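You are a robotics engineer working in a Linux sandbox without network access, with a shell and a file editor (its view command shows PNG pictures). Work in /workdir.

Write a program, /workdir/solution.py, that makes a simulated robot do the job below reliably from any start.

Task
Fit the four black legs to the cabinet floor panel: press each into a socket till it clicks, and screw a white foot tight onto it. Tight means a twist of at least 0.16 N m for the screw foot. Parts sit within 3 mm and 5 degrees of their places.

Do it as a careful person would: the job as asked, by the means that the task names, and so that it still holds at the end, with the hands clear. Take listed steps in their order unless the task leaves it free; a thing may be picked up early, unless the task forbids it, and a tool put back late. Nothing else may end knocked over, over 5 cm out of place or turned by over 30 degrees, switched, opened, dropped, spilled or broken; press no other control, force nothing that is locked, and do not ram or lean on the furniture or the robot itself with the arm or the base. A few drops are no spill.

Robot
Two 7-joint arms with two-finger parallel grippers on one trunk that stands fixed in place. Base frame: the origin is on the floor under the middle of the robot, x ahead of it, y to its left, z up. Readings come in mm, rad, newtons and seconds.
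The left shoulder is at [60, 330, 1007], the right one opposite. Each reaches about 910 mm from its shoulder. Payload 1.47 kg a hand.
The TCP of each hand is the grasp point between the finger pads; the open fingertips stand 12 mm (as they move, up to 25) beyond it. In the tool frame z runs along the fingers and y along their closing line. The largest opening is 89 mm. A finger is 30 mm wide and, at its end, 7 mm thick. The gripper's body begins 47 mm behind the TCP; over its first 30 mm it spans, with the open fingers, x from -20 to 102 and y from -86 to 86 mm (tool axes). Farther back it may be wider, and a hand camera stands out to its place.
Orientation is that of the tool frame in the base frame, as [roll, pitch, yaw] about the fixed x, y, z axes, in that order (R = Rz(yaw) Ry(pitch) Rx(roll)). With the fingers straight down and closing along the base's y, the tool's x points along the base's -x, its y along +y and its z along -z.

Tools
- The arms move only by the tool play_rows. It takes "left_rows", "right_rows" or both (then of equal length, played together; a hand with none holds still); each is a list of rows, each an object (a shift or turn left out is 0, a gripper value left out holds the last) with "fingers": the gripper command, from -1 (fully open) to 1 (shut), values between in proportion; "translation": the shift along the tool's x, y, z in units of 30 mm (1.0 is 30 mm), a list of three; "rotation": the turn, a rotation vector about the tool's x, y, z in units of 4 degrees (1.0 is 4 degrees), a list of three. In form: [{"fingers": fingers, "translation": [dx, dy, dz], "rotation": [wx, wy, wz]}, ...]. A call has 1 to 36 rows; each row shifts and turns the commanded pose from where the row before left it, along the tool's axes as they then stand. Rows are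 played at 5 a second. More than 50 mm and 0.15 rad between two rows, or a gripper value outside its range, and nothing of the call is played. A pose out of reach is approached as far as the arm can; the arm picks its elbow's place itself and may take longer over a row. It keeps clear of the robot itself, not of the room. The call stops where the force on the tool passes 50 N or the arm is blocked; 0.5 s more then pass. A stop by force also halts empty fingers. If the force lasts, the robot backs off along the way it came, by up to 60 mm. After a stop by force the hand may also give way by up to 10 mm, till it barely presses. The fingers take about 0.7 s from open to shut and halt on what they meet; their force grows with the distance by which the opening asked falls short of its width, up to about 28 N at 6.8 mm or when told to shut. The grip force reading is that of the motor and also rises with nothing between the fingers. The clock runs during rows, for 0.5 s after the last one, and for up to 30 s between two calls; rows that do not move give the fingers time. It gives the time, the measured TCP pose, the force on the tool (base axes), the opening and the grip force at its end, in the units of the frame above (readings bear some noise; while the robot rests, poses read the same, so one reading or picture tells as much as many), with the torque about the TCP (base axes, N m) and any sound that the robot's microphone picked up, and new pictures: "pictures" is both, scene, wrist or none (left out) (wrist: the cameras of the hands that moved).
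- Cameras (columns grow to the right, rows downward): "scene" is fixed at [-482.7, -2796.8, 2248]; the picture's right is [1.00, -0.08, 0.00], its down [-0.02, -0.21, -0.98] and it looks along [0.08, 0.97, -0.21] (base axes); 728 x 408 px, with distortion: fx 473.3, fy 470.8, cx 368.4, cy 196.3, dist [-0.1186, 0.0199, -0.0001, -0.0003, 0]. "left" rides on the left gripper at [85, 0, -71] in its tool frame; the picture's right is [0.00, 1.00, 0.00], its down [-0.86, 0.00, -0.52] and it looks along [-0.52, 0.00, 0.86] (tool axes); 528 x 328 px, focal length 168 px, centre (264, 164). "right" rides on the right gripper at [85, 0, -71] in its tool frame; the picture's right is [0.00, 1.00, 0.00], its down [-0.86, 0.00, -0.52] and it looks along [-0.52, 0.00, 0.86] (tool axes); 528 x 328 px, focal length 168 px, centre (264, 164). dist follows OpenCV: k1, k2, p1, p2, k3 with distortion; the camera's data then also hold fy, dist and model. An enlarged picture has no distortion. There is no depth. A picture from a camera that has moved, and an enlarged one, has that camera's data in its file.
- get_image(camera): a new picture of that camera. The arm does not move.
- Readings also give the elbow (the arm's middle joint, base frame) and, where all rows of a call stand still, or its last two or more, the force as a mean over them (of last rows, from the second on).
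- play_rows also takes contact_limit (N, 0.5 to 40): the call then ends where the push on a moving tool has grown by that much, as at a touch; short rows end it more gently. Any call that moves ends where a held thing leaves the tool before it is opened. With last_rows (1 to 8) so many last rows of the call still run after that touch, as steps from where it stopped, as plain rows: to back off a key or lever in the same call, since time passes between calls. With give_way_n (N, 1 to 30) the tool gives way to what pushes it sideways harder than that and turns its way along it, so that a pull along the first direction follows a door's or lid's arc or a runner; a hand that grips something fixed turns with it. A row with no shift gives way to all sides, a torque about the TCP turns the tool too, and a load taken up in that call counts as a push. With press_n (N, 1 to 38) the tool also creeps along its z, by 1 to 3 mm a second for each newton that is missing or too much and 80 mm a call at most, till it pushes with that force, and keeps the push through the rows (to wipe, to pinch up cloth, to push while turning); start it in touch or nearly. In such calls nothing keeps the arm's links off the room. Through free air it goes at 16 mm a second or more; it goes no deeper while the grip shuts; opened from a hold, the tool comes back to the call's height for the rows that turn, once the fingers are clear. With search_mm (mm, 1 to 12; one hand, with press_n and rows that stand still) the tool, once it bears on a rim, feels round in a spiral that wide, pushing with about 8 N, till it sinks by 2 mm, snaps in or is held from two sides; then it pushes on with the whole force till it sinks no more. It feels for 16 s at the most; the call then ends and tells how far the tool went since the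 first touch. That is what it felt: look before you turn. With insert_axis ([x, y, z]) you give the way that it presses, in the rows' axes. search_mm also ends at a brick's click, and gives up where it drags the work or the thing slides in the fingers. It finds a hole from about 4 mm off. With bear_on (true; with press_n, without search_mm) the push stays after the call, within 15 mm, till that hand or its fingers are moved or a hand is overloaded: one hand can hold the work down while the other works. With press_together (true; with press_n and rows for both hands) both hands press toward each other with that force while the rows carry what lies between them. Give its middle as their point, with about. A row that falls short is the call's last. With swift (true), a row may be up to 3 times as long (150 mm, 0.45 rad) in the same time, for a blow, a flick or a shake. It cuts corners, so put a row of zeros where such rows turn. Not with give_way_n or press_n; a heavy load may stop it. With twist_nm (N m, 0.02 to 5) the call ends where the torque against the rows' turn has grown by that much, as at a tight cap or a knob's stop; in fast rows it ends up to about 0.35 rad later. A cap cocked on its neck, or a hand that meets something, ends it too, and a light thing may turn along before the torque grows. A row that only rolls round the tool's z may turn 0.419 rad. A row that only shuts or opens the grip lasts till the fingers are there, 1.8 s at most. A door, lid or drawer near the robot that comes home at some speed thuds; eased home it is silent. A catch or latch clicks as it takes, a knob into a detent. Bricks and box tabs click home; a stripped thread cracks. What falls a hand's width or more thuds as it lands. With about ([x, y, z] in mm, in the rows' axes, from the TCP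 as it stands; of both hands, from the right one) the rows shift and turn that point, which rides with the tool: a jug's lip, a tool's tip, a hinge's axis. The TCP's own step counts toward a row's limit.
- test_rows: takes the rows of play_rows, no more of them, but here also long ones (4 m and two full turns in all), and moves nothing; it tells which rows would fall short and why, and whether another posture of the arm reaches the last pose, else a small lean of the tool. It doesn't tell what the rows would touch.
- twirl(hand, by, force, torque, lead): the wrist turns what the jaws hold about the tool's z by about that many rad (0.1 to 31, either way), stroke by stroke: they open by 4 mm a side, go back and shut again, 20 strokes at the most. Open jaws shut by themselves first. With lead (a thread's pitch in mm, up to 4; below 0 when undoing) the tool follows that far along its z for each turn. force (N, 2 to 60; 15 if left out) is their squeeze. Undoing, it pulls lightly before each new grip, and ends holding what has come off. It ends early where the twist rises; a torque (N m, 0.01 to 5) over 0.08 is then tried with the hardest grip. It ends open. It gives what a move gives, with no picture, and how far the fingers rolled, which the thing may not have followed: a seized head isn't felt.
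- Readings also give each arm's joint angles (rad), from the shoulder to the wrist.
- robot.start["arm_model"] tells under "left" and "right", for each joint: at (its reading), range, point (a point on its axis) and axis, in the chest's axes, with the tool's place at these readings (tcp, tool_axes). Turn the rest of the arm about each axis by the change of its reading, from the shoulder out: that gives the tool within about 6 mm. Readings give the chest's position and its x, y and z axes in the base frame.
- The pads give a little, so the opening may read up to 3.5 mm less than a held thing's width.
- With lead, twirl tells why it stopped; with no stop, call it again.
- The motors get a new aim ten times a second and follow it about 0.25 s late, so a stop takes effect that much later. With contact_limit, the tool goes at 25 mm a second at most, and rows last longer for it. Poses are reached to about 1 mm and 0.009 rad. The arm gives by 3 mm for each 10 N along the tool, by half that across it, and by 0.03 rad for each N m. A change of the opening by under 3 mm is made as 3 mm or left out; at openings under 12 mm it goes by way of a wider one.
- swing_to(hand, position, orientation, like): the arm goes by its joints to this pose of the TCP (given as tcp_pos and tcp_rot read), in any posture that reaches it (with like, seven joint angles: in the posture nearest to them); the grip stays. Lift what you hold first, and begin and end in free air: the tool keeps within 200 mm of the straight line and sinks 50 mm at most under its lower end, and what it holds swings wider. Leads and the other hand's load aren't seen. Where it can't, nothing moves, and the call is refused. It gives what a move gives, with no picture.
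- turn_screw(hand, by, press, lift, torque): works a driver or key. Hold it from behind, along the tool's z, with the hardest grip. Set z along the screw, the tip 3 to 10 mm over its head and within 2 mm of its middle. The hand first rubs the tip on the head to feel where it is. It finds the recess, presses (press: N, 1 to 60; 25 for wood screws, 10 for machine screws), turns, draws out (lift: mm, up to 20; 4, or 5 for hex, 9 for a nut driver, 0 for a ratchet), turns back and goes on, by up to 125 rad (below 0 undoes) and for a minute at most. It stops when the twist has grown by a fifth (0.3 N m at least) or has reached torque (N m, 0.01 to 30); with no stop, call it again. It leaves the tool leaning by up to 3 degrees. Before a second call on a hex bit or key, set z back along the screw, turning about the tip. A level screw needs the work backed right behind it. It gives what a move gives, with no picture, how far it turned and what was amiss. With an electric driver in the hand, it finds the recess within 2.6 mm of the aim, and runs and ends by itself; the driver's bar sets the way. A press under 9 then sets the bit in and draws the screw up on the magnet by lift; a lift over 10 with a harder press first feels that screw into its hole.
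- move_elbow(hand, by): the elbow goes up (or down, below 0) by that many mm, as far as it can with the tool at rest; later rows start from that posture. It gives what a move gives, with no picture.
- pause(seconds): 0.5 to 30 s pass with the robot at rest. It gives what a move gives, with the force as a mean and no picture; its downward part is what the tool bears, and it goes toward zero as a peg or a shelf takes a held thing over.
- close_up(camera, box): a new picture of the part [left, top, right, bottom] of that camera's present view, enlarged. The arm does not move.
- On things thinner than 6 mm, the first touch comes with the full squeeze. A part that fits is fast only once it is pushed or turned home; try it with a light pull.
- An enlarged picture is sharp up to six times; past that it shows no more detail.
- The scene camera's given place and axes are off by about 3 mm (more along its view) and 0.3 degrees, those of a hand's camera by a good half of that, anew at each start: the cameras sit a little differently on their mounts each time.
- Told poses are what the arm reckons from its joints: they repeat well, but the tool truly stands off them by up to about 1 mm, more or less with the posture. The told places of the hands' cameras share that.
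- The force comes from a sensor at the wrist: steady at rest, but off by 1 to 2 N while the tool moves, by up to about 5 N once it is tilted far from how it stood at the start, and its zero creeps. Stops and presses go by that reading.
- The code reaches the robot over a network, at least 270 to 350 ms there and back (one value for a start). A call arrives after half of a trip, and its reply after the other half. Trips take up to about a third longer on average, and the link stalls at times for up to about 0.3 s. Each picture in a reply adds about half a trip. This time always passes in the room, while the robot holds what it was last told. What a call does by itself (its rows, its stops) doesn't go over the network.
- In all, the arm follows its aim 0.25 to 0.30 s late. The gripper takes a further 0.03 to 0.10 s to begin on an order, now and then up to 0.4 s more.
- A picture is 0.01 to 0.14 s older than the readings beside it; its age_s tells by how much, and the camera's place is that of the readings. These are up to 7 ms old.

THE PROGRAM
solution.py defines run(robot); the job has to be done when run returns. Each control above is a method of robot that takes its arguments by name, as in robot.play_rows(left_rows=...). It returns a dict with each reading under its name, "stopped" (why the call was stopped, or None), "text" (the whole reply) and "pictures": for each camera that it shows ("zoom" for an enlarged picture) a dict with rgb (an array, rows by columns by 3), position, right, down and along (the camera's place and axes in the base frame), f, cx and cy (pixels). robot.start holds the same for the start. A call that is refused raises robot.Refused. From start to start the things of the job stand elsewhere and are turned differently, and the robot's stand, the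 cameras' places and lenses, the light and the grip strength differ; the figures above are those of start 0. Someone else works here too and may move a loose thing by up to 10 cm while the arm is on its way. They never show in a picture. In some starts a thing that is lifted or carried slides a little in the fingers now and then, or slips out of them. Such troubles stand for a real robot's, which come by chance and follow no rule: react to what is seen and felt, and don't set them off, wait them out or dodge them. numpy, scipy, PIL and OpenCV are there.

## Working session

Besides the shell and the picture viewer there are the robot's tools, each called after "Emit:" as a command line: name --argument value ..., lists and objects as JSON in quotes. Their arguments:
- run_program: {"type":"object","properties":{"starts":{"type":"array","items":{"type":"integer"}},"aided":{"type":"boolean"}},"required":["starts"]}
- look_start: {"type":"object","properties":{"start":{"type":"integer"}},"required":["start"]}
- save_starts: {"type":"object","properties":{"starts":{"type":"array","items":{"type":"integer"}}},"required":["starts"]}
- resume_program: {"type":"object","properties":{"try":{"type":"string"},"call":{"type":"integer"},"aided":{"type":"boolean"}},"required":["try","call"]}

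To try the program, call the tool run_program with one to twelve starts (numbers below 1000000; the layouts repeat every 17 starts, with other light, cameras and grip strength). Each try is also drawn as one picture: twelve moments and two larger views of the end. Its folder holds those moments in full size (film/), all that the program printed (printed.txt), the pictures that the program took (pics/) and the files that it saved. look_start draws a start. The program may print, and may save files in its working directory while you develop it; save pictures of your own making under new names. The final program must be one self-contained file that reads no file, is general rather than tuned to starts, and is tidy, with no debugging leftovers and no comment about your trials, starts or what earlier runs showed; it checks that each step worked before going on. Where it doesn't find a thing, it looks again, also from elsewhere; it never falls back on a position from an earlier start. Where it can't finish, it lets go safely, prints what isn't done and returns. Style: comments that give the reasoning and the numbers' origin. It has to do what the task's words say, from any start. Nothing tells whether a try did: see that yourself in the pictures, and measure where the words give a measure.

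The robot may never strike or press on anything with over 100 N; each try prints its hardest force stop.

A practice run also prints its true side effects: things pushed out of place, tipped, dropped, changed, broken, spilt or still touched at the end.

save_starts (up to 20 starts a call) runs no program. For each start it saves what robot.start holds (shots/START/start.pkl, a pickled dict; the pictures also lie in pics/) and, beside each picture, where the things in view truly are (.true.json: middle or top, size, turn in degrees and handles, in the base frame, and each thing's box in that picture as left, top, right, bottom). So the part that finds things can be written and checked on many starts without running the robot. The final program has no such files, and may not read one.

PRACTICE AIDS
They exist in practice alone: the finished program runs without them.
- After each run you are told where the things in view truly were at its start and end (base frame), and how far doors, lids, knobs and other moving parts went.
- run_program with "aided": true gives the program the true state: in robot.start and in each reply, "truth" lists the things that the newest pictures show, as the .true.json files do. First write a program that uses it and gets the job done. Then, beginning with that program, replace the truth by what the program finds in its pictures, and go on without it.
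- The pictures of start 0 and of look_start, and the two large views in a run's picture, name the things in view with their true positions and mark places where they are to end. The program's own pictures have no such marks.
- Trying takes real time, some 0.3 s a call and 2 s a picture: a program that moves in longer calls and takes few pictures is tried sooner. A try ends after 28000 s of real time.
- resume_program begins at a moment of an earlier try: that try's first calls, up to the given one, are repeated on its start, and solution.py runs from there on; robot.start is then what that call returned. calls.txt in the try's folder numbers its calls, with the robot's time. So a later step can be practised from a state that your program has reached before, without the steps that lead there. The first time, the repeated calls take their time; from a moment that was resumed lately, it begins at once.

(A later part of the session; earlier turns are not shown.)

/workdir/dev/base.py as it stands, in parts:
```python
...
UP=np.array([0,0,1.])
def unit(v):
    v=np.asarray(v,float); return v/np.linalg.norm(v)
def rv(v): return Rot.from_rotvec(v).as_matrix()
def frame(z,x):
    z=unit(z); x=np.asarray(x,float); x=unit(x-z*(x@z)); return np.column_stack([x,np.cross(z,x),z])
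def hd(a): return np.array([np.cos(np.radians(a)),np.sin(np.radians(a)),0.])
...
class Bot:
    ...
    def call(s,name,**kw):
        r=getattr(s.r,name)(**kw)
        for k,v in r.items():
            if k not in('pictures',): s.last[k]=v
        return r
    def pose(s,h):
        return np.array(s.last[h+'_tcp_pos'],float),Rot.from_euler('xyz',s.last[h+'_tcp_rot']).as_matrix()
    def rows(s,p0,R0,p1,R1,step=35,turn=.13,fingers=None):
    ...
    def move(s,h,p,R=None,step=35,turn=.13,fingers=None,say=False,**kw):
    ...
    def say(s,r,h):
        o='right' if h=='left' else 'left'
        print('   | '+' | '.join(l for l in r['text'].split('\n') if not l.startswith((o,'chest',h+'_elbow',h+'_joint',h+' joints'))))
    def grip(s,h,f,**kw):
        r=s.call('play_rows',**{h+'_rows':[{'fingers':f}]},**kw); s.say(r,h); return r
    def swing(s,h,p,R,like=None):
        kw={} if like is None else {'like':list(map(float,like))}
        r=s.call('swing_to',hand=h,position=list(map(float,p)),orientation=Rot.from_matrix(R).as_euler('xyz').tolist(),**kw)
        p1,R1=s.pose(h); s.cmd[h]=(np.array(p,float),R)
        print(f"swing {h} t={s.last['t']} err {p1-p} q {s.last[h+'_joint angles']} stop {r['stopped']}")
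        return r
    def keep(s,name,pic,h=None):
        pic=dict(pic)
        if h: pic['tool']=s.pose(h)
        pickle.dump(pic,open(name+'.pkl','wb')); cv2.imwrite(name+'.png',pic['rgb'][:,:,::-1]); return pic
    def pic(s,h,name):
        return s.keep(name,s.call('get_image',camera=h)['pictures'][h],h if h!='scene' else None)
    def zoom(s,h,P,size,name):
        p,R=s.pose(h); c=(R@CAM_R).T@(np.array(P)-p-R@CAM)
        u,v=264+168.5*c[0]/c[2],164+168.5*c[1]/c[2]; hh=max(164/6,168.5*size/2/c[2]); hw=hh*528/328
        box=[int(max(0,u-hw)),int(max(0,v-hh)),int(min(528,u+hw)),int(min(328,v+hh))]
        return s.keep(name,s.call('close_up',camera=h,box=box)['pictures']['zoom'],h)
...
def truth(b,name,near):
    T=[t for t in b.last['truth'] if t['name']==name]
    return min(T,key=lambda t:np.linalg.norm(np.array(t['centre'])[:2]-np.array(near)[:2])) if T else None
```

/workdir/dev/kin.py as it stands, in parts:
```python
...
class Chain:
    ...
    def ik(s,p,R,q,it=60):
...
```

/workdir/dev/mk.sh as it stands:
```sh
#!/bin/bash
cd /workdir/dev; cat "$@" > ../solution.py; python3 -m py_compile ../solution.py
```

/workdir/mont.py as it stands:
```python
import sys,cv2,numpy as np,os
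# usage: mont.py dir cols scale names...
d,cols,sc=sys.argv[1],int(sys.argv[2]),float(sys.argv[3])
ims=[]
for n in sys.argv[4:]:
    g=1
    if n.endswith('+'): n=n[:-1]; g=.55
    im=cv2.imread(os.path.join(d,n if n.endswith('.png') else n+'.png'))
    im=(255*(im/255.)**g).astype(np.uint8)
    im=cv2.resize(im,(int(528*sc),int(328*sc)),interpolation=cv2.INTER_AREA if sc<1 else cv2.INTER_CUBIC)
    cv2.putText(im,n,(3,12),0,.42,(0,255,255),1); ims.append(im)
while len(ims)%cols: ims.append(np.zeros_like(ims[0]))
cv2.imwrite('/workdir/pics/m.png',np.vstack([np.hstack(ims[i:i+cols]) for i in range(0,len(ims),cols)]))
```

```bash
cd /workdir/dev; sed -n 33,41p ../runs/006_start1/calls.txt; cat > e4.py <<'E'
def run(robot):
    b=Bot(robot); h='left'; c=Chain(pickle.loads(START),h)
    p,R=b.pose(h)
    r=b.call('play_rows',left_rows=[{'translation':(R.T@UP*18/30).tolist()}]); b.say(r,h)
    b.grip(h,-.1); b.cmd[h]=b.pose(h)
    b.move(h,b.cmd[h][0]-R[:,2]*70,R)
    b.move(h,b.cmd[h][0]+UP*60,R)
    F=np.array([463,-225,772.]); R=frame(-UP,hd(-50))
    q=c.ik(F+UP*120,R,[0.9,0.8,0,1.2,0,1.2,0]); print(q)
    b.swing(h,F+UP*120,R,q)
    b.move(h,F+UP*40,R,fingers=-.4)
    R2=rv(UP*np.pi/2)@R
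    b.move(h,F+UP*0,R2,fingers=-.4)
    b.grip(h,1); b.grip(h,-.4)
    b.move(h,F+UP*0,R,turn=.3)
    b.grip(h,1); b.zoom(h,F-UP*10,90,'held0')
    b.move(h,F+UP*120,R)
    T=np.array([707.6,75,856+32.]); R=frame(-UP,hd(-90))
    b.move(h,T+UP*8,R); print(b.last[h+'_joint angles'])
    b.call('get_image',camera=h)
    print(truth(b,'cabinet leg',T),truth(b,'screw foot',T))
    b.pic(h,'over_full'); b.zoom(h,T-UP*30,100,'over')
    for d in range(0,16,2):
        r=b.move(h,T-UP*d,R)
        if np.linalg.norm(b.last[h+'_force'])>8 or r['stopped']: break
    b.zoom(h,T-UP*30,100,'on'); print(truth(b,'screw foot',T))
    for i in range(10):
        r=b.call('twirl',hand=h,by=3.14,force=20,torque=.22,lead=3.4); b.say(r,h)
        b.zoom(h,T-UP*30,100,f'tw{i}'); print(truth(b,'screw foot',T), truth(b,'cabinet leg',T)['yaw'])
E
python3 - <<'E'
import pickle
d=pickle.load(open('/workdir/shots/1/start.pkl','rb'))
open('/workdir/dev/st.py','w').write('START=%r\n'%pickle.dumps({k:d[k] for k in('arm_model','chest axes','chest position')}))
E
./mk.sh base.py kin.py st.py e4.py
```

```text
33 43.5 s play_rows
34 46.4 s play_rows
35 46.8 s close_up
36 49.8 s play_rows
37 50.2 s close_up
38 53.2 s play_rows
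39 53.6 s close_up
40 56.6 s play_rows
41 57.0 s close_up
```

Emit:
resume_program --try "006_start1" --call 38 --aided true

```text
start 1: the program ran to its end; ended at 264 s after 46 calls; force stops 0; side effects: none; picture: runs/007_start1/film.png
truly, at the start (base frame, mm): cabinet leg middle [776.0, 249.0, 757.0], turned -84.0 degrees; cabinet leg middle [391.0, 114.0, 757.0], turned 83.0 degrees; cabinet leg middle [609.0, 242.0, 757.0], turned 32.0 degrees; cabinet leg middle [741.0, 153.0, 757.0], turned 1.0 degrees; screw foot middle [463.0, -225.0, 756.0], turned 16.0 degrees; screw foot middle [621.0, -277.0, 756.0], turned 41.0 degrees; screw foot middle [877.0, -282.0, 756.0], turned 53.0 degrees; screw foot middle [739.0, -261.0, 756.0], turned -116.0 degrees; blue pipe stub middle [580.0, 345.0, 780.0], turned -90.0 degrees; red pipe stub middle [630.0, 345.0, 780.0], turned -90.0 degrees; blue pipe stub middle [580.0, 395.0, 780.0], turned -90.0 degrees; cabinet floor panel middle [645.0, -35.0, 759.0], turned -90.0 degrees; red pipe stub middle [630.0, 395.0, 780.0], turned -90.0 degrees; pipe block middle [605.0, 395.0, 752.0], turned -90.0 degrees; blue pipe stub middle [580.0, 445.0, 780.0], turned -90.0 degrees; pressure gauge middle [700.0, 355.0, 757.0], turned -90.0 degrees
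truly, at the end (base frame, mm): cabinet leg middle [776.0, 249.0, 757.0], turned -84.0 degrees; cabinet leg middle [709.0, 75.0, 809.0], turned 96.0 degrees; cabinet leg middle [609.0, 242.0, 757.0], turned 32.0 degrees; cabinet leg middle [741.0, 153.0, 757.0], turned 1.0 degrees; screw foot middle [709.0, 75.0, 855.0], turned -31.0 degrees; screw foot middle [621.0, -277.0, 756.0], turned 41.0 degrees; screw foot middle [877.0, -282.0, 756.0], turned 53.0 degrees; screw foot middle [739.0, -261.0, 756.0], turned -116.0 degrees; cabinet floor panel middle [645.0, -34.0, 759.0], turned -91.0 degrees; cabinet leg leaflet middle [936.0, -3.0, 873.0], turned -90.0 degrees; red pipe stub middle [630.0, 345.0, 780.0], turned -90.0 degrees; pressure gauge middle [700.0, 355.0, 757.0], turned -90.0 degrees; red pipe stub middle [630.0, 395.0, 780.0], turned -90.0 degrees; pipe block middle [605.0, 395.0, 752.0], turned -90.0 degrees; knurled bleed cap middle [700.0, 430.0, 749.0], turned -90.0 degrees; red pipe stub middle [630.0, 445.0, 780.0], turned -90.0 degrees
0, 48.0, 32.0], 'yaw': 157.0, 'tilt': 0, 'foot_top_z': [840.0, 873.0]} 105.0
   | t: 211.8 | left_tcp_pos: [708.5, 75.6, 874.5] | left_tcp_rot: [-3.114, 0.0, -0.782] | left_force: [-0.1, -0.1, 0.1] | left_mean force: [0.21, 0.03, -0.05] | left_torque: [0.02, -0.01, 0.0] | left_grip_width: 69.8 | left_grip_force: 0.0 | fingers rolled: 2.461 | strokes: 4 | stopped: the twist at the wrist rose to the torque asked for
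{'name': 'screw foot', 'centre': [708.0, 75.0, 855.0], 'size': [48.0, 48.0, 32.0], 'yaw': -19.0, 'tilt': 0, 'foot_top_z': [839.0, 871.0]} 104.0
   | t: 224.9 | left_tcp_pos: [708.5, 75.6, 874.7] | left_tcp_rot: [-3.114, 0.0, -0.822] | left_force: [0.0, 0.0, 0.1] | left_mean force: [0.11, 0.02, -0.01] | left_torque: [0.0, 0.02, 0.0] | left_grip_width: 69.8 | left_grip_force: 0.1 | fingers rolled: 0.017 | strokes: 2 | stopped: the twist at the wrist rose to the torque asked for
{'name': 'screw foot', 'centre': [708.0, 75.0, 855.0], 'size': [48.0, 48.0, 32.0], 'yaw': -23.0, 'tilt': 0, 'foot_top_z': [839.0, 871.0]} 103.0
   | t: 237.7 | left_tcp_pos: [708.7, 75.6, 875.1] | left_tcp_rot: [-3.114, 0.0, -0.862] | left_force: [0.1, 0.1, -0.1] | left_mean force: [0.06, -0.07, -0.05] | left_torque: [-0.02, 0.03, 0.0] | left_grip_width: 69.8 | left_grip_force: 0.1 | fingers rolled: 0.017 | strokes: 2 | stopped: the twist at the wrist rose to the torque asked for
{'name': 'screw foot', 'centre': [709.0, 75.0, 855.0], 'size': [48.0, 48.0, 32.0], 'yaw': -26.0, 'tilt': 0, 'foot_top_z': [839.0, 871.0]} 101.0
   | t: 250.5 | left_tcp_pos: [708.8, 75.7, 875.4] | left_tcp_rot: [-3.112, -0.003, -0.897] | left_force: [0.1, -0.1, 0.2] | left_mean force: [0.17, -0.09, -0.09] | left_torque: [0.0, 0.02, 0.0] | left_grip_width: 70.6 | left_grip_force: 0.0 | fingers rolled: 0.017 | strokes: 2 | stopped: the twist at the wrist rose to the torque asked for
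{'name': 'screw foot', 'centre': [709.0, 75.0, 855.0], 'size': [48.0, 48.0, 32.0], 'yaw': -29.0, 'tilt': 0, 'foot_top_z': [839.0, 871.0]} 99.0
   | t: 263.3 | left_tcp_pos: [709.1, 75.9, 875.8] | left_tcp_rot: [-3.114, -0.005, -0.936] | left_force: [0.2, -0.1, -0.3] | left_mean force: [0.14, 0.01, -0.13] | left_torque: [0.01, 0.04, 0.01] | left_grip_width: 70.6 | left_grip_force: 0.0 | fingers rolled: 0.017 | strokes: 2 | stopped: the twist at the wrist rose to the torque asked for
{'name': 'screw foot', 'centre': [709.0, 75.0, 855.0], 'size': [48.0, 48.0, 32.0], 'yaw': -31.0, 'tilt': 0, 'foot_top_z': [839.0, 871.0]} 96.0
```

```bash
cd /workdir; python3 mont.py runs/007_start1 3 1 held0 over_full over+ on+ tw0+ tw5+; cut -c1-330 runs/007_start1/printed.txt | sed 's/left_//g; s/.size.: [^]]*],//; s/| mean force[^|]*//' | head -36
```

```text
   | t: 54.3 | tcp_pos: [704.2, 89.0, 827.8] | tcp_rot: [3.14, 0.796, 1.826] | force: [-2.3, 1.1, 6.4] | torque: [-0.09, -0.07, -0.15] | grip_width: 32.0 | grip_force: 27.9
   | t: 56.0 | tcp_pos: [704.0, 89.1, 827.7] | tcp_rot: [3.138, 0.796, 1.826] | force: [-0.4, 0.0, 1.4] | torque: [0.14, 0.0, 0.06] | grip_width: 48.2 | grip_force: 0.1
move left t=57.6 to [691.45 137.97 876.22] err [-0.45  0.03 -1.82] rot [0.8  0.34 0.39] F [-0.3, 0.3, 1.2] w 48.2 stop None {}
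move left t=59.1 to [691.45 137.97 936.22] err [ 0.95 -1.47 -1.62] rot [0.8  0.34 0.39] F [0.1, -0.1, 1.7] w 48.2 stop None {}
[ 0.94  0.88 -0.    0.96  0.    1.3   0.07]
swing left t=61.6 err [ 0.  -0.4 -0.7] q [0.937, 0.881, 0.012, 0.955, -0.012, 1.306, 0.079] stop None
move left t=63.2 to [ 463. -225.  812.] err [-0.1 -0.4 -0.4] rot [-0.02  0.03 -0.19] F [0.3, -0.1, -0.2] w 62.3 stop None {}
move left t=66.7 to [ 463. -225.  772.] err [ 0.  -0.6  0. ] rot [-0.1   0.07 -0.01] F [0.2, -0.1, -0.5] w 62.3 stop None {}
   | t: 68.6 | tcp_pos: [463.5, -225.5, 772.0] | tcp_rot: [-3.14, 0.002, 0.698] | force: [0.3, -0.5, 2.1] | torque: [0.08, 0.02, 0.0] | grip_width: 47.5 | grip_force: 28.6
   | t: 69.8 | tcp_pos: [463.2, -225.1, 771.5] | tcp_rot: [-3.14, 0.002, 0.698] | force: [0.0, -0.4, -0.1] | torque: [0.06, 0.0, 0.0] | grip_width: 61.9 | grip_force: 0.0
move left t=71.9 to [ 463. -225.  772.] err [ 0.1 -0.4  0.2] rot [-0.15 -0.17 -0.19] F [0.0, -0.5, 0.6] w 61.9 stop None {}
   | t: 73.7 | tcp_pos: [463.1, -225.1, 772.0] | tcp_rot: [-3.14, -0.002, -0.872] | force: [0.3, -0.1, -0.2] | torque: [0.02, 0.05, 0.0] | grip_width: 47.5 | grip_force: 28.3
move left t=76.0 to [ 463. -225.  892.] err [-0.5  0.5 -2.1] rot [ 0.02 -0.03  0.04] F [-0.1, 0.2, -1.2] w 47.5 stop None {}
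move left t=79.6 to [707.6  75.  896. ] err [ 0.   0.6 -0.9] rot [ 0.   -0.09  0.1 ] F [0.2, -0.1, -0.5] w 47.5 stop None {}
[0.335, 0.946, 0.087, 0.834, -0.073, 1.363, -1.168]
{'name': 'cabinet leg', 'centre': [708.0, 75.0, 809.0],  'yaw': 105.0, 'tilt': 0, 'foot_top_z': [762.0, 856.0]} {'name': 'screw foot', 'centre': [707.0, 75.0, 879.0], 'size': [48.0, 48.0, 32.0], 'yaw': -24.0, 'tilt': 0, 'foot_top_z': [863.0, 895.0]}
move left t=82.3 to [707.6  75.  888. ] err [ 0.   0.3 -0.6] rot [ 0.   -0.21  0.1 ] F [0.2, -0.2, -0.1] w 47.5 stop None {}
move left t=83.4 to [707.6  75.  886. ] err [ 0.3  0.1 -1. ] rot [ 0.   -0.21  0.1 ] F [0.3, -0.1, -0.3] w 47.5 stop None {}
move left t=84.5 to [707.6  75.  884. ] err [ 0.1  0.3 -1.1] rot [ 0.   -0.21  0.1 ] F [0.4, -0.2, -0.4] w 47.5 stop None {}
move left t=85.5 to [707.6  75.  882. ] err [ 0.2  0.4 -0.9] rot [ 0.   -0.21  0.1 ] F [0.1, 0.4, 0.1] w 47.5 stop None {}
move left t=86.6 to [707.6  75.  880. ] err [0.2 0.3 1.1] rot [ 0.   -0.21  0.1 ] F [-0.2, 0.7, 2.5] w 47.5 stop None {}
move left t=87.7 to [707.6  75.  878. ] err [0.2 0.3 3.1] rot [ 0.   -0.21  0.1 ] F [-1.2, 1.5, 5.2] w 47.5 stop None {}
move left t=88.8 to [707.6  75.  876. ] err [0.2 0.3 5.1] rot [ 0.   -0.21  0.1 ] F [-2.1, 1.6, 7.3] w 47.5 stop None {}
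move left t=89.9 to [707.6  75.  874. ] err [0.2 0.3 7.1] rot [-0.11 -0.21  0.1 ] F [-3.1, 2.1, 9.9] w 47.5 stop None {}
{'name': 'screw foot', 'centre': [708.0, 75.0, 865.0],  'yaw': -24.0, 'tilt': 0, 'foot_top_z': [849.0, 881.0]}
   | t: 108.4 | tcp_pos: [707.7, 74.4, 880.0] | tcp_rot: [3.14, 0.007, -1.573] | force: [0.1, -0.1, 0.0] | torque: [0.03, 0.03, 0.01] | grip_width: 69.8 | grip_force: 0.1 | fingers rolled: 3.142 | strokes: 3
{'name': 'screw foot', 'centre': [707.0, 75.0, 863.0],  'yaw': 156.0, 'tilt': 0, 'foot_top_z': [847.0, 880.0]} 105.0
   | t: 127.5 | tcp_pos: [707.2, 75.1, 878.5] | tcp_rot: [-3.141, 0.009, -1.576] | force: [0.1, -0.4, -0.1] | torque: [0.07, 0.01, 0.01] | grip_width: 69.8 | grip_force: 0.0 | fingers rolled: 3.142 | strokes: 3
{'name': 'screw foot', 'centre': [708.0, 75.0, 862.0],  'yaw': -24.0, 'tilt': 0, 'foot_top_z': [846.0, 878.0]} 105.0
   | t: 146.5 | tcp_pos: [708.6, 76.1, 877.4] | tcp_rot: [3.138, 0.014, -1.574] | force: [0.1, -0.1, -0.2] | torque: [0.01, 0.02, 0.0] | grip_width: 69.8 | grip_force: 0.0 | fingers rolled: 3.142 | strokes: 3
{'name': 'screw foot', 'centre': [708.0, 75.0, 860.0],  'yaw': 156.0, 'tilt': 0, 'foot_top_z': [844.0, 876.0]} 105.0
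   | t: 165.4 | tcp_pos: [708.2, 75.4, 876.0] | tcp_rot: [-3.138, 0.017, -1.574] | force: [0.2, 0.0, -0.2] | torque: [0.01, 0.04, 0.0] | grip_width: 69.8 | grip_force: 0.0 | fingers rolled: 3.142 | strokes: 3
{'name': 'screw foot', 'centre': [708.0, 75.0, 858.0],  'yaw': -23.0, 'tilt': 0, 'foot_top_z': [842.0, 874.0]} 105.0
   | t: 184.1 | tcp_pos: [707.6, 75.7, 875.4] | tcp_rot: [-3.121, 0.022, -1.571] | force: [-0.1, -0.5, -0.5] | torque: [0.08, -0.01, 0.0] | grip_width: 69.8 | grip_force: 0.2 | fingers rolled: 3.142 | strokes: 3
{'name': 'screw foot', 'centre': [708.0, 76.0, 857.0],  'yaw': 157.0, 'tilt': 0, 'foot_top_z': [840.0, 873.0]} 105.0
   | t: 211.8 | tcp_pos: [708.5, 75.6, 874.5] | tcp_rot: [-3.114, 0.0, -0.782] | force: [-0.1, -0.1, 0.1] | torque: [0.02, -0.01, 0.0] | grip_width: 69.8 | grip_force: 0.0 | fingers rolled: 2.461 | strokes: 4 | stopped: the twist at the wrist rose to the torque
```

View /workdir/pics/m.png

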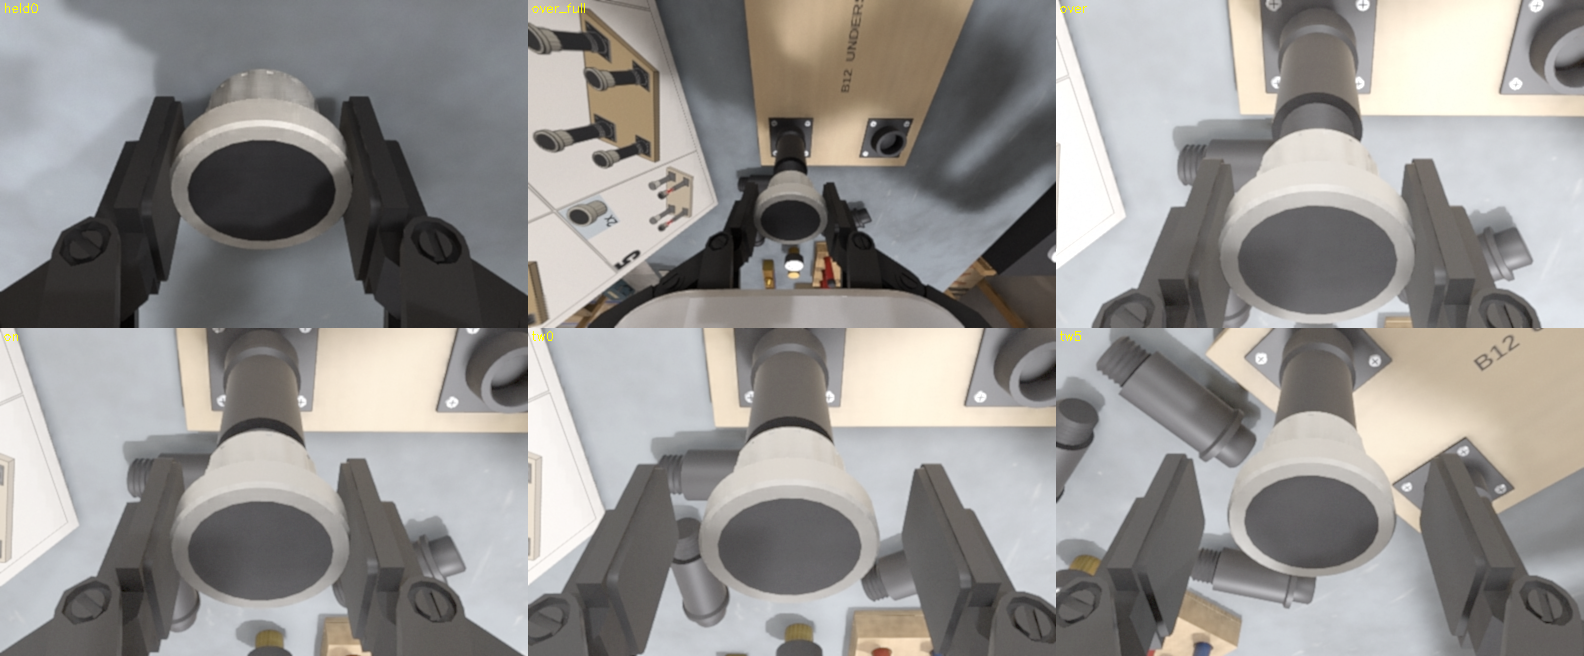

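```bash
cd /workdir/dev; tail -12 ../runs/007_start1/calls.txt | head -4; cat > e5.py <<'E'
def run(robot):
    b=Bot(robot); h='left'
    b.cmd[h]=(np.array([707.8,75.6,872.]),frame(-UP,hd(30)))
    p0,R0=b.pose(h); r=b.call('play_rows',left_rows=b.rows(p0,R0,*b.cmd[h])); b.say(r,h)
    b.grip(h,1)
    p,R=b.cmd[h]; tot=0
    for i,d in enumerate([60,40,15,10,5,5,5,5,5,5,5,5,5,10,10,10,10]):
        tot+=d
        R1=rv(-UP*np.radians(d))@R
        r=b.call('play_rows',left_rows=b.rows(p,R,p,R1)+[{}]*3); R=R1
        s=''
        if i%2==0:
            b.call('get_image',camera=h); s=[truth(b,n,p)['yaw'] for n in('screw foot','cabinet leg','cabinet floor panel')]
        print(tot,round(np.degrees(r['left_tcp_rot'][2]),1),r['left_torque'],r['left_force'],r.get('heard'),s)
E
./mk.sh base.py kin.py st.py e5.py
```

```text
73 184.1 s twirl
74 184.5 s close_up
75 211.8 s twirl
76 212.2 s close_up
```

Emit:
resume_program --try "007_start1" --call 73 --aided true

```text
start 1: the program ran to its end; ended at 228 s after 28 calls; force stops 0; side effects: wj foot0 is still touched; picture: runs/008_start1/film.png
truly, at the start (base frame, mm): cabinet leg middle [776.0, 249.0, 757.0], turned -84.0 degrees; cabinet leg middle [391.0, 114.0, 757.0], turned 83.0 degrees; cabinet leg middle [609.0, 242.0, 757.0], turned 32.0 degrees; cabinet leg middle [741.0, 153.0, 757.0], turned 1.0 degrees; screw foot middle [463.0, -225.0, 756.0], turned 16.0 degrees; screw foot middle [621.0, -277.0, 756.0], turned 41.0 degrees; screw foot middle [877.0, -282.0, 756.0], turned 53.0 degrees; screw foot middle [739.0, -261.0, 756.0], turned -116.0 degrees; blue pipe stub middle [580.0, 345.0, 780.0], turned -90.0 degrees; red pipe stub middle [630.0, 345.0, 780.0], turned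 -90.0 degrees; blue pipe stub middle [580.0, 395.0, 780.0], turned -90.0 degrees; cabinet floor panel middle [645.0, -35.0, 759.0], turned -90.0 degrees; red pipe stub middle [630.0, 395.0, 780.0], turned -90.0 degrees; pipe block middle [605.0, 395.0, 752.0], turned -90.0 degrees; blue pipe stub middle [580.0, 445.0, 780.0], turned -90.0 degrees; pressure gauge middle [700.0, 355.0, 757.0], turned -90.0 degrees
truly, at the end (base frame, mm): cabinet leg middle [776.0, 249.0, 757.0], turned -84.0 degrees; cabinet leg middle [707.0, 76.0, 810.0], turned 77.0 degrees; cabinet leg middle [609.0, 242.0, 757.0], turned 32.0 degrees; cabinet leg middle [741.0, 153.0, 757.0], turned 1.0 degrees; screw foot middle [706.0, 76.0, 855.0], turned -52.0 degrees; screw foot middle [621.0, -277.0, 756.0], turned 41.0 degrees; screw foot middle [877.0, -282.0, 756.0], turned 53.0 degrees; screw foot middle [739.0, -261.0, 756.0], turned -116.0 degrees; cabinet floor panel middle [630.0, -24.0, 759.0], turned -98.0 degrees; cabinet leg leaflet middle [936.0, -3.0, 873.0], turned -90.0 degrees; pressure gauge middle [700.0, 355.0, 757.0], turned -90.0 degrees; pipe block middle [605.0, 395.0, 752.0], turned -90.0 degrees
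   | t: 187.8 | left_tcp_pos: [708.1, 76.0, 872.7] | left_tcp_rot: [3.142, 0.003, 0.529] | left_force: [0.2, 0.1, -0.6] | left_torque: [-0.02, 0.03, -0.01] | left_grip_width: 69.8 | left_grip_force: 0.0
   | t: 189.8 | left_tcp_pos: [707.7, 75.2, 873.4] | left_tcp_rot: [3.138, 0.003, 0.525] | left_force: [2.2, -1.9, 1.0] | left_mean force: [1.58, -1.61, 0.55] | left_torque: [0.01, 0.05, 0.02] | left_grip_width: 47.2 | left_grip_force: 27.5
60 -29.6 [-0.02, 0.05, -0.02] [0.5, 0.3, -0.1] None [97.0, 105.0, -90.0]
100 -69.9 [0.19, -0.03, -0.01] [1.0, 2.4, 0.0] None 
115 -85.0 [0.19, -0.06, 0.0] [2.2, 0.3, -0.2] None [41.0, 105.0, -90.0]
125 -94.7 [-0.01, 0.0, 0.01] [0.7, 0.0, -1.6] None 
130 -99.8 [0.01, 0.04, 0.0] [0.4, 0.0, -2.7] None [26.0, 105.0, -90.0]
135 -104.6 [0.05, 0.0, 0.03] [0.0, -0.4, -3.4] None 
140 -109.6 [-0.01, 0.02, 0.03] [0.3, 0.5, -2.9] None [17.0, 105.0, -90.0]
145 -114.7 [0.08, -0.02, 0.04] [1.1, 1.5, -2.6] None 
150 -119.6 [0.15, 0.01, 0.01] [0.7, 0.6, -3.1] None [7.0, 105.0, -90.0]
155 -124.8 [0.02, 0.03, 0.05] [0.5, -0.1, -3.1] None 
160 -129.7 [0.09, 0.02, 0.07] [0.8, 0.1, -2.7] None [-3.0, 105.0, -90.0]
165 -134.5 [0.02, 0.0, 0.07] [0.3, -0.5, -2.7] None 
170 -139.8 [-0.02, 0.03, 0.07] [0.4, -0.1, -3.2] None [-14.0, 101.0, -90.0]
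180 -149.5 [0.08, -0.02, 0.06] [1.2, 1.4, -2.6] None 
190 -159.4 [0.24, 0.05, 0.07] [1.3, 0.6, -2.0] None [-33.0, 95.0, -90.0]
200 -169.7 [0.3, -0.05, 0.04] [-0.2, -1.2, -2.9] None 
210 -179.6 [0.1, 0.03, 0.06] [0.4, -0.3, -2.6] None [-52.0, 77.0, -98.0]
```

```bash
cd /workdir/dev; cat > e5.py <<'E'
def run(robot):
    b=Bot(robot); h='left'
    b.cmd[h]=(np.array([707.8,75.6,872.]),frame(-UP,hd(60)))
    p0,R0=b.pose(h); r=b.call('play_rows',left_rows=b.rows(p0,R0,*b.cmd[h])); b.say(r,h)
    b.grip(h,1)
    p,R=b.cmd[h]
    r=b.move(h,p-UP*6,rv(-UP*np.radians(90))@R)
    for tq in (.04,.07,.1,.13,.16,.19,.22,.26,.3,.35,.4,.5):
        r=b.call('play_rows',left_rows=[{'rotation':[0,0,.25]}]*20,twist_nm=tq)
        b.call('get_image',camera=h); s=[truth(b,n,p)['yaw'] for n in('screw foot','cabinet leg','cabinet floor panel')]
        print(tq,round(np.degrees(r['left_tcp_rot'][2]),1),r['left_torque'],r['left_force'],r.get('heard'),s,s[0]-s[1],r['stopped'])
E
./mk.sh base.py kin.py st.py e5.py
```

```text
(no output)
```

Emit:
resume_program --try "007_start1" --call 73 --aided true

```text
start 1: the program ran to its end; ended at 276 s after 27 calls; force stops 0; side effects: wj foot0 is still touched; picture: runs/009_start1/film.png
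truly, at the start (base frame, mm): cabinet leg middle [776.0, 249.0, 757.0], turned -84.0 degrees; cabinet leg middle [391.0, 114.0, 757.0], turned 83.0 degrees; cabinet leg middle [609.0, 242.0, 757.0], turned 32.0 degrees; cabinet leg middle [741.0, 153.0, 757.0], turned 1.0 degrees; screw foot middle [463.0, -225.0, 756.0], turned 16.0 degrees; screw foot middle [621.0, -277.0, 756.0], turned 41.0 degrees; screw foot middle [877.0, -282.0, 756.0], turned 53.0 degrees; screw foot middle [739.0, -261.0, 756.0], turned -116.0 degrees; blue pipe stub middle [580.0, 345.0, 780.0], turned -90.0 degrees; red pipe stub middle [630.0, 345.0, 780.0], turned -90.0 degrees; blue pipe stub middle [580.0, 395.0, 780.0], turned -90.0 degrees; cabinet floor panel middle [645.0, -35.0, 759.0], turned -90.0 degrees; red pipe stub middle [630.0, 395.0, 780.0], turned -90.0 degrees; pipe block middle [605.0, 395.0, 752.0], turned -90.0 degrees; blue pipe stub middle [580.0, 445.0, 780.0], turned -90.0 degrees; pressure gauge middle [700.0, 355.0, 757.0], turned -90.0 degrees
truly, at the end (base frame, mm): cabinet leg middle [776.0, 249.0, 757.0], turned -84.0 degrees; cabinet leg middle [695.0, 90.0, 809.0], turned -5.0 degrees; cabinet leg middle [609.0, 242.0, 757.0], turned 32.0 degrees; cabinet leg middle [741.0, 153.0, 757.0], turned 1.0 degrees; screw foot middle [695.0, 90.0, 855.0], turned -125.0 degrees; screw foot middle [621.0, -277.0, 756.0], turned 41.0 degrees; screw foot middle [877.0, -282.0, 756.0], turned 53.0 degrees; screw foot middle [739.0, -261.0, 756.0], turned -116.0 degrees; cabinet floor panel middle [637.0, -22.0, 759.0], turned -88.0 degrees; cabinet leg leaflet middle [936.0, -3.0, 873.0], turned -90.0 degrees; pipe block middle [605.0, 395.0, 752.0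], turned -90.0 degrees; cold header bar middle [760.0, 510.0, 765.0], turned -90.0 degrees
   | t: 188.5 | left_tcp_pos: [708.5, 75.5, 872.7] | left_tcp_rot: [3.138, 0.007, 1.049] | left_force: [-0.1, 0.1, -0.3] | left_torque: [0.0, -0.01, 0.0] | left_grip_width: 69.8 | left_grip_force: 0.0
   | t: 190.4 | left_tcp_pos: [708.2, 75.4, 872.9] | left_tcp_rot: [3.14, 0.009, 1.049] | left_force: [1.4, -0.1, -0.2] | left_mean force: [1.02, -0.27, -0.08] | left_torque: [-0.02, -0.14, 0.01] | left_grip_width: 47.2 | left_grip_force: 27.8
move left t=194.0 to [707.8  75.6 866. ] err [ 0.2 -0.4  6. ] rot [0.09 0.08 0.21] F [0.5, 0.6, 6.6] w 47.2 stop None {}
0.04 -49.9 [0.09, 0.16, 0.03] [-2.1, 1.1, 7.5] None [47.0, 105.0, -90.0] -58.0 None
0.07 -69.8 [0.03, 0.02, 0.03] [-1.0, 1.3, 7.0] None [27.0, 105.0, -90.0] -78.0 None
0.1 -90.0 [0.09, -0.03, 0.03] [-0.7, 0.6, 6.0] None [7.0, 105.0, -90.0] -98.0 None
0.13 -105.9 [0.03, -0.06, -0.08] [-0.3, -0.1, 0.2] None [-8.0, 102.0, -90.0] -110.0 stopped in row 18 (left hand): the torque grew by the amount asked; the commanded pose is now the measured one
0.16 -116.2 [0.04, 0.05, -0.08] [0.2, -0.2, 0.3] None [-19.0, 93.0, -90.0] -112.0 stopped in row 13 (left hand): the torque grew by the amount asked; the commanded pose is now the measured one
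0.19 -136.0 [0.08, 0.05, 0.07] [0.2, -0.5, 0.1] None [-38.0, 75.0, -90.0] -113.0 None
0.22 -155.9 [0.1, 0.03, 0.08] [1.2, 1.2, 0.1] None [-58.0, 58.0, -90.0] -116.0 None
0.26 -176.2 [0.09, 0.05, 0.01] [1.2, 2.3, -0.1] None [-78.0, 40.0, -90.0] -118.0 None
0.3 163.9 [0.02, 0.01, 0.08] [0.1, 0.6, -0.3] None [-98.0, 22.0, -90.0] -120.0 None
0.35 144.1 [0.15, -0.01, 0.06] [0.4, 0.5, 0.1] None [-117.0, 3.0, -90.0] -120.0 None
0.4 138.8 [0.05, 0.08, 0.06] [2.2, -3.2, 3.5] None [-122.0, -2.0, -89.0] -120.0 None
0.5 135.8 [-0.13, 0.21, 0.08] [0.7, -4.6, 5.0] None [-125.0, -5.0, -88.0] -120.0 None
```

```bash
cd /workdir/dev; cat > e5.py <<'E'
def run(robot):
    b=Bot(robot); h='left'
    b.cmd[h]=(np.array([707.8,75.6,872.]),frame(-UP,hd(90)))
    p0,R0=b.pose(h); r=b.call('play_rows',left_rows=b.rows(p0,R0,b.cmd[h][0],frame(-UP,hd(0)))+b.rows(b.cmd[h][0],frame(-UP,hd(0)),*b.cmd[h])); b.say(r,h)
    b.grip(h,1)
    p,R=b.cmd[h]
    r=b.move(h,p-UP*6,rv(-UP*np.radians(150))@R)
    def rep(tag,r):
        b.call('get_image',camera=h); s=[truth(b,n,p)['yaw'] for n in('screw foot','cabinet leg','cabinet floor panel')]
        print(tag,round(np.degrees(r['left_tcp_rot'][2]),1),r['left_tcp_pos'],r['left_torque'],r['left_force'],r.get('heard'),s,s[0]-s[1],r['stopped'])
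    for f in (5,5,5,10,10,15,15,20,20,25,25,30):
        r=b.call('play_rows',left_rows=[{}]*4+[{'rotation':[0,0,.25]}]*8,press_n=f); rep(f,r)
E
./mk.sh base.py kin.py st.py e5.py
```

```text
(no output)
```

Emit:
resume_program --try "007_start1" --call 73 --aided true

```text
start 1: the program ran to its end; ended at 243 s after 27 calls; force stops 0; side effects: wj foot0 is still touched; picture: runs/010_start1/film.png
truly, at the start (base frame, mm): cabinet leg middle [776.0, 249.0, 757.0], turned -84.0 degrees; cabinet leg middle [391.0, 114.0, 757.0], turned 83.0 degrees; cabinet leg middle [609.0, 242.0, 757.0], turned 32.0 degrees; cabinet leg middle [741.0, 153.0, 757.0], turned 1.0 degrees; screw foot middle [463.0, -225.0, 756.0], turned 16.0 degrees; screw foot middle [621.0, -277.0, 756.0], turned 41.0 degrees; screw foot middle [877.0, -282.0, 756.0], turned 53.0 degrees; screw foot middle [739.0, -261.0, 756.0], turned -116.0 degrees; blue pipe stub middle [580.0, 345.0, 780.0], turned -90.0 degrees; red pipe stub middle [630.0, 345.0, 780.0], turned -90.0 degrees; blue pipe stub middle [580.0, 395.0, 780.0], turned -90.0 degrees; cabinet floor panel middle [645.0, -35.0, 759.0], turned -90.0 degrees; red pipe stub middle [630.0, 395.0, 780.0], turned -90.0 degrees; pipe block middle [605.0, 395.0, 752.0], turned -90.0 degrees; blue pipe stub middle [580.0, 445.0, 780.0], turned -90.0 degrees; pressure gauge middle [700.0, 355.0, 757.0], turned -90.0 degrees
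truly, at the end (base frame, mm): cabinet leg middle [776.0, 249.0, 757.0], turned -84.0 degrees; cabinet leg middle [709.0, 74.0, 809.0], turned 51.0 degrees; cabinet leg middle [609.0, 242.0, 757.0], turned 32.0 degrees; cabinet leg middle [741.0, 153.0, 757.0], turned 1.0 degrees; screw foot middle [709.0, 74.0, 855.0], turned -78.0 degrees; screw foot middle [621.0, -277.0, 756.0], turned 41.0 degrees; screw foot middle [877.0, -282.0, 756.0], turned 53.0 degrees; screw foot middle [739.0, -261.0, 756.0], turned -116.0 degrees; cabinet floor panel middle [646.0, -35.0, 759.0], turned -90.0 degrees; cabinet leg leaflet middle [936.0, -3.0, 873.0], turned -90.0 degrees; red pipe stub middle [630.0, 345.0, 780.0], turned -90.0 degrees; pressure gauge middle [700.0, 355.0, 757.0], turned -90.0 degrees; pipe block middle [605.0, 395.0, 752.0], turned -90.0 degrees; knurled bleed cap middle [700.0, 430.0, 749.0], turned -90.0 degrees
   | t: 189.5 | left_tcp_pos: [708.1, 75.2, 871.7] | left_tcp_rot: [-3.14, 0.005, 1.574] | left_force: [0.2, -0.4, 0.1] | left_torque: [0.07, 0.04, 0.0] | left_grip_width: 69.8 | left_grip_force: 0.0
   | t: 191.6 | left_tcp_pos: [708.0, 75.6, 872.1] | left_tcp_rot: [3.141, 0.005, 1.572] | left_force: [2.8, -0.3, -0.2] | left_mean force: [1.91, -0.31, -0.1] | left_torque: [0.01, 0.03, 0.03] | left_grip_width: 47.5 | left_grip_force: 27.4
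move left t=196.6 to [707.8  75.6 866. ] err [ 0.1 -1.   4.6] rot [-0.05 -0.14  0.3 ] F [-0.7, -0.7, 5.5] w 47.5 stop None {}
5 -68.0 [707.9, 74.6, 870.5] [0.14, -0.2, 0.1] [-3.3, -0.2, 6.2] None [-2.0, 105.0, -90.0] -107.0 None
5 -75.8 [708.0, 74.5, 870.5] [0.04, -0.19, 0.09] [-3.4, 0.3, 5.2] None [-10.0, 102.0, -90.0] -112.0 None
5 -83.8 [707.9, 74.5, 870.4] [0.07, -0.15, 0.09] [-3.4, 0.0, 5.5] None [-18.0, 98.0, -90.0] -116.0 None
10 -91.8 [707.9, 74.5, 870.4] [0.1, 0.21, 0.09] [-2.4, -0.1, 9.7] None [-26.0, 93.0, -90.0] -119.0 None
10 -99.9 [707.6, 74.6, 870.4] [0.12, 0.23, 0.14] [-0.4, -0.6, 9.0] None [-34.0, 86.0, -90.0] -120.0 None
15 -108.1 [707.7, 74.6, 870.3] [0.16, 0.34, 0.09] [-2.3, 0.1, 14.3] None [-42.0, 80.0, -90.0] -122.0 None
15 -115.8 [707.9, 74.5, 870.2] [0.12, 0.16, 0.12] [-6.3, 1.4, 14.5] None [-49.0, 74.0, -90.0] -123.0 None
20 -123.6 [707.8, 74.6, 870.1] [0.16, 0.24, 0.12] [-6.3, 2.3, 19.8] None [-57.0, 69.0, -90.0] -126.0 None
20 -131.7 [707.9, 74.6, 870.1] [0.23, 0.37, 0.09] [-4.6, 1.0, 19.4] None [-65.0, 64.0, -90.0] -129.0 None
25 -139.6 [708.2, 74.8, 868.6] [0.08, 0.21, 0.23] [-10.1, 3.9, 24.2] None [-71.0, 59.0, -90.0] -130.0 None
25 -147.3 [709.0, 74.7, 867.0] [0.17, 0.18, 0.19] [-8.8, 4.0, 23.6] None [-75.0, 54.0, -90.0] -129.0 None
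30 -155.6 [710.0, 75.1, 862.2] [0.17, 0.05, 0.18] [-8.5, 3.6, 27.0] None [-78.0, 51.0, -90.0] -129.0 None
```

```bash
cd /workdir/dev; cat > e5.py <<'E'
def run(robot):
    b=Bot(robot); h='left'
    def rep(tag,r):
        b.call('get_image',camera=h); s=[truth(b,n,p)['yaw'] for n in('screw foot','cabinet leg','cabinet floor panel')]
        print(tag,round(np.degrees(r['left_tcp_rot'][2]),1),r['left_tcp_pos'],r['left_torque'],r.get('heard'),s,(s[0]-s[1])%360-360,r.get('fingers rolled'),r.get('strokes'),r['stopped'])
    for tq in (.1,.13,.16,.2,.25,.3,.35,.4,.5,.6):
        p=np.array([707.8,75.4,871.]); R=frame(-UP,hd(-20))
        p0,R0=b.pose(h); r=b.call('play_rows',left_rows=b.rows(p0,R0,p,R))
        r=b.call('twirl',hand=h,by=4,force=20,torque=tq,lead=3.4); rep(tq,r)
E
./mk.sh base.py kin.py st.py e5.py
```

```text
(no output)
```

Emit:
resume_program --try "007_start1" --call 73 --aided true

```text
start 1: the program ran to its end; ended at 334 s after 30 calls; force stops 0; side effects: none; picture: runs/011_start1/film.png
truly, at the start (base frame, mm): cabinet leg middle [776.0, 249.0, 757.0], turned -84.0 degrees; cabinet leg middle [391.0, 114.0, 757.0], turned 83.0 degrees; cabinet leg middle [609.0, 242.0, 757.0], turned 32.0 degrees; cabinet leg middle [741.0, 153.0, 757.0], turned 1.0 degrees; screw foot middle [463.0, -225.0, 756.0], turned 16.0 degrees; screw foot middle [621.0, -277.0, 756.0], turned 41.0 degrees; screw foot middle [877.0, -282.0, 756.0], turned 53.0 degrees; screw foot middle [739.0, -261.0, 756.0], turned -116.0 degrees; blue pipe stub middle [580.0, 345.0, 780.0], turned -90.0 degrees; red pipe stub middle [630.0, 345.0, 780.0], turned -90.0 degrees; blue pipe stub middle [580.0, 395.0, 780.0], turned -90.0 degrees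; cabinet floor panel middle [645.0, -35.0, 759.0], turned -90.0 degrees; red pipe stub middle [630.0, 395.0, 780.0], turned -90.0 degrees; pipe block middle [605.0, 395.0, 752.0], turned -90.0 degrees; blue pipe stub middle [580.0, 445.0, 780.0], turned -90.0 degrees; pressure gauge middle [700.0, 355.0, 757.0], turned -90.0 degrees
truly, at the end (base frame, mm): cabinet leg middle [776.0, 249.0, 757.0], turned -84.0 degrees; cabinet leg middle [714.0, 70.0, 809.0], turned 62.0 degrees; cabinet leg middle [609.0, 242.0, 757.0], turned 32.0 degrees; cabinet leg middle [741.0, 153.0, 757.0], turned 1.0 degrees; screw foot middle [714.0, 70.0, 855.0], turned -67.0 degrees; screw foot middle [621.0, -277.0, 756.0], turned 41.0 degrees; screw foot middle [877.0, -282.0, 756.0], turned 53.0 degrees; screw foot middle [739.0, -261.0, 756.0], turned -116.0 degrees; cabinet floor panel middle [638.0, -31.0, 759.0], turned -97.0 degrees; cabinet leg leaflet middle [936.0, -3.0, 873.0], turned -90.0 degrees; pressure gauge middle [700.0, 355.0, 757.0], turned -90.0 degrees; pipe block middle [605.0, 395.0, 752.0], turned -90.0 degrees; knurled bleed cap middle [700.0, 430.0, 749.0], turned -90.0 degrees
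0.1 -124.3 [709.2, 74.6, 869.9] [0.02, 0.05, -0.01] None [-9.0, 105.0, -90.0] -114.0 2.217 3 the twist at the wrist rose to the torque asked for
0.13 -21.7 [707.8, 75.5, 871.6] [0.01, 0.04, 0.01] None [-12.0, 104.0, -90.0] -116.0 0.017 2 the twist at the wrist rose to the torque asked for
0.16 -23.7 [707.9, 75.7, 871.8] [0.02, 0.01, 0.0] None [-16.0, 102.0, -90.0] -118.0 0.017 2 the twist at the wrist rose to the torque asked for
0.2 -22.9 [707.8, 75.6, 870.9] [0.01, 0.04, 0.0] None [-20.0, 101.0, -90.0] -121.0 0.017 2 the twist at the wrist rose to the torque asked for
0.25 -24.9 [707.8, 75.6, 871.2] [0.02, 0.02, 0.0] None [-26.0, 98.0, -90.0] -124.0 0.017 2 the twist at the wrist rose to the torque asked for
0.3 -29.5 [708.0, 76.1, 871.3] [0.01, 0.01, 0.01] None [-38.0, 91.0, -92.0] -129.0 0.017 2 the twist at the wrist rose to the torque asked for
0.35 -27.3 [708.4, 75.8, 871.8] [0.01, 0.03, 0.0] None [-41.0, 87.0, -92.0] -128.0 0.017 2 the twist at the wrist rose to the torque asked for
0.4 -29.5 [708.0, 75.8, 871.1] [0.02, 0.06, -0.01] None [-48.0, 79.0, -93.0] -127.0 0.017 2 the twist at the wrist rose to the torque asked for
0.5 -29.7 [707.8, 75.5, 871.4] [0.03, 0.05, 0.0] None [-57.0, 71.0, -95.0] -128.0 0.017 2 the twist at the wrist rose to the torque asked for
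0.6 -33.2 [708.0, 75.9, 871.4] [0.0, 0.04, 0.0] None [-67.0, 62.0, -97.0] -129.0 0.122 2 the twist at the wrist rose to the torque asked for
```

```bash
cd /workdir/dev; cat > e6.py <<'E'
def run(robot):
    b=Bot(robot); h='left'; c=Chain(pickle.loads(START),'right')
    p=np.array([707.8,75.4,872.]); R=frame(-UP,hd(90))
    p0,R0=b.pose(h); r=b.call('play_rows',left_rows=b.rows(p0,R0,p,frame(-UP,hd(0)))+b.rows(p,frame(-UP,hd(0)),p,R)); b.cmd[h]=(p,R)
    b.grip(h,1); R=frame(-UP,hd(-40)); b.move(h,p-UP*1.5,R); b.grip(h,-.4); R=frame(-UP,hd(70)); b.move(h,p-UP*1.5,R); p=p-UP*1.5
    z=unit(hd(45)-UP*.15); Rr=frame(z,UP); g=np.array([707.8,75.4,803.])-z*14
    q=c.ik(g-z*70+UP*120,Rr,[0.3,0.5,0,2.2,0,-1.,0]); print(q)
    b.swing('right',g-z*70+UP*120,Rr,q)
    b.move('right',g-z*70,Rr,fingers=-.2,contact_limit=8)
    b.move('right',g,Rr,step=10,contact_limit=8)
    b.grip('right',1); b.grip(h,1)
    b.pic('right','hold'); b.keep('sc',b.call('close_up',camera='scene',box=[440,230,560,340])['pictures']['zoom'])
    for i in range(22):
        r=b.call('play_rows',left_rows=[{'rotation':[0,0,.5]}]*2+[{}]*2)
        b.call('get_image',camera=h); s=[truth(b,n,p)['yaw'] for n in('screw foot','cabinet leg','cabinet floor panel')]
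        r2=b.call('pause',seconds=1.5)
        print(round(np.degrees(r['left_tcp_rot'][2]),1),r['left_torque'][2],r2['left_torque'][2],r['right_torque'][2],r2['right_torque'][2],r['left_force'],r.get('heard'),s,(s[0]-s[1])%360-360,r['stopped'])
E
./mk.sh base.py kin.py st.py e6.py
```

```text
(no output)
```

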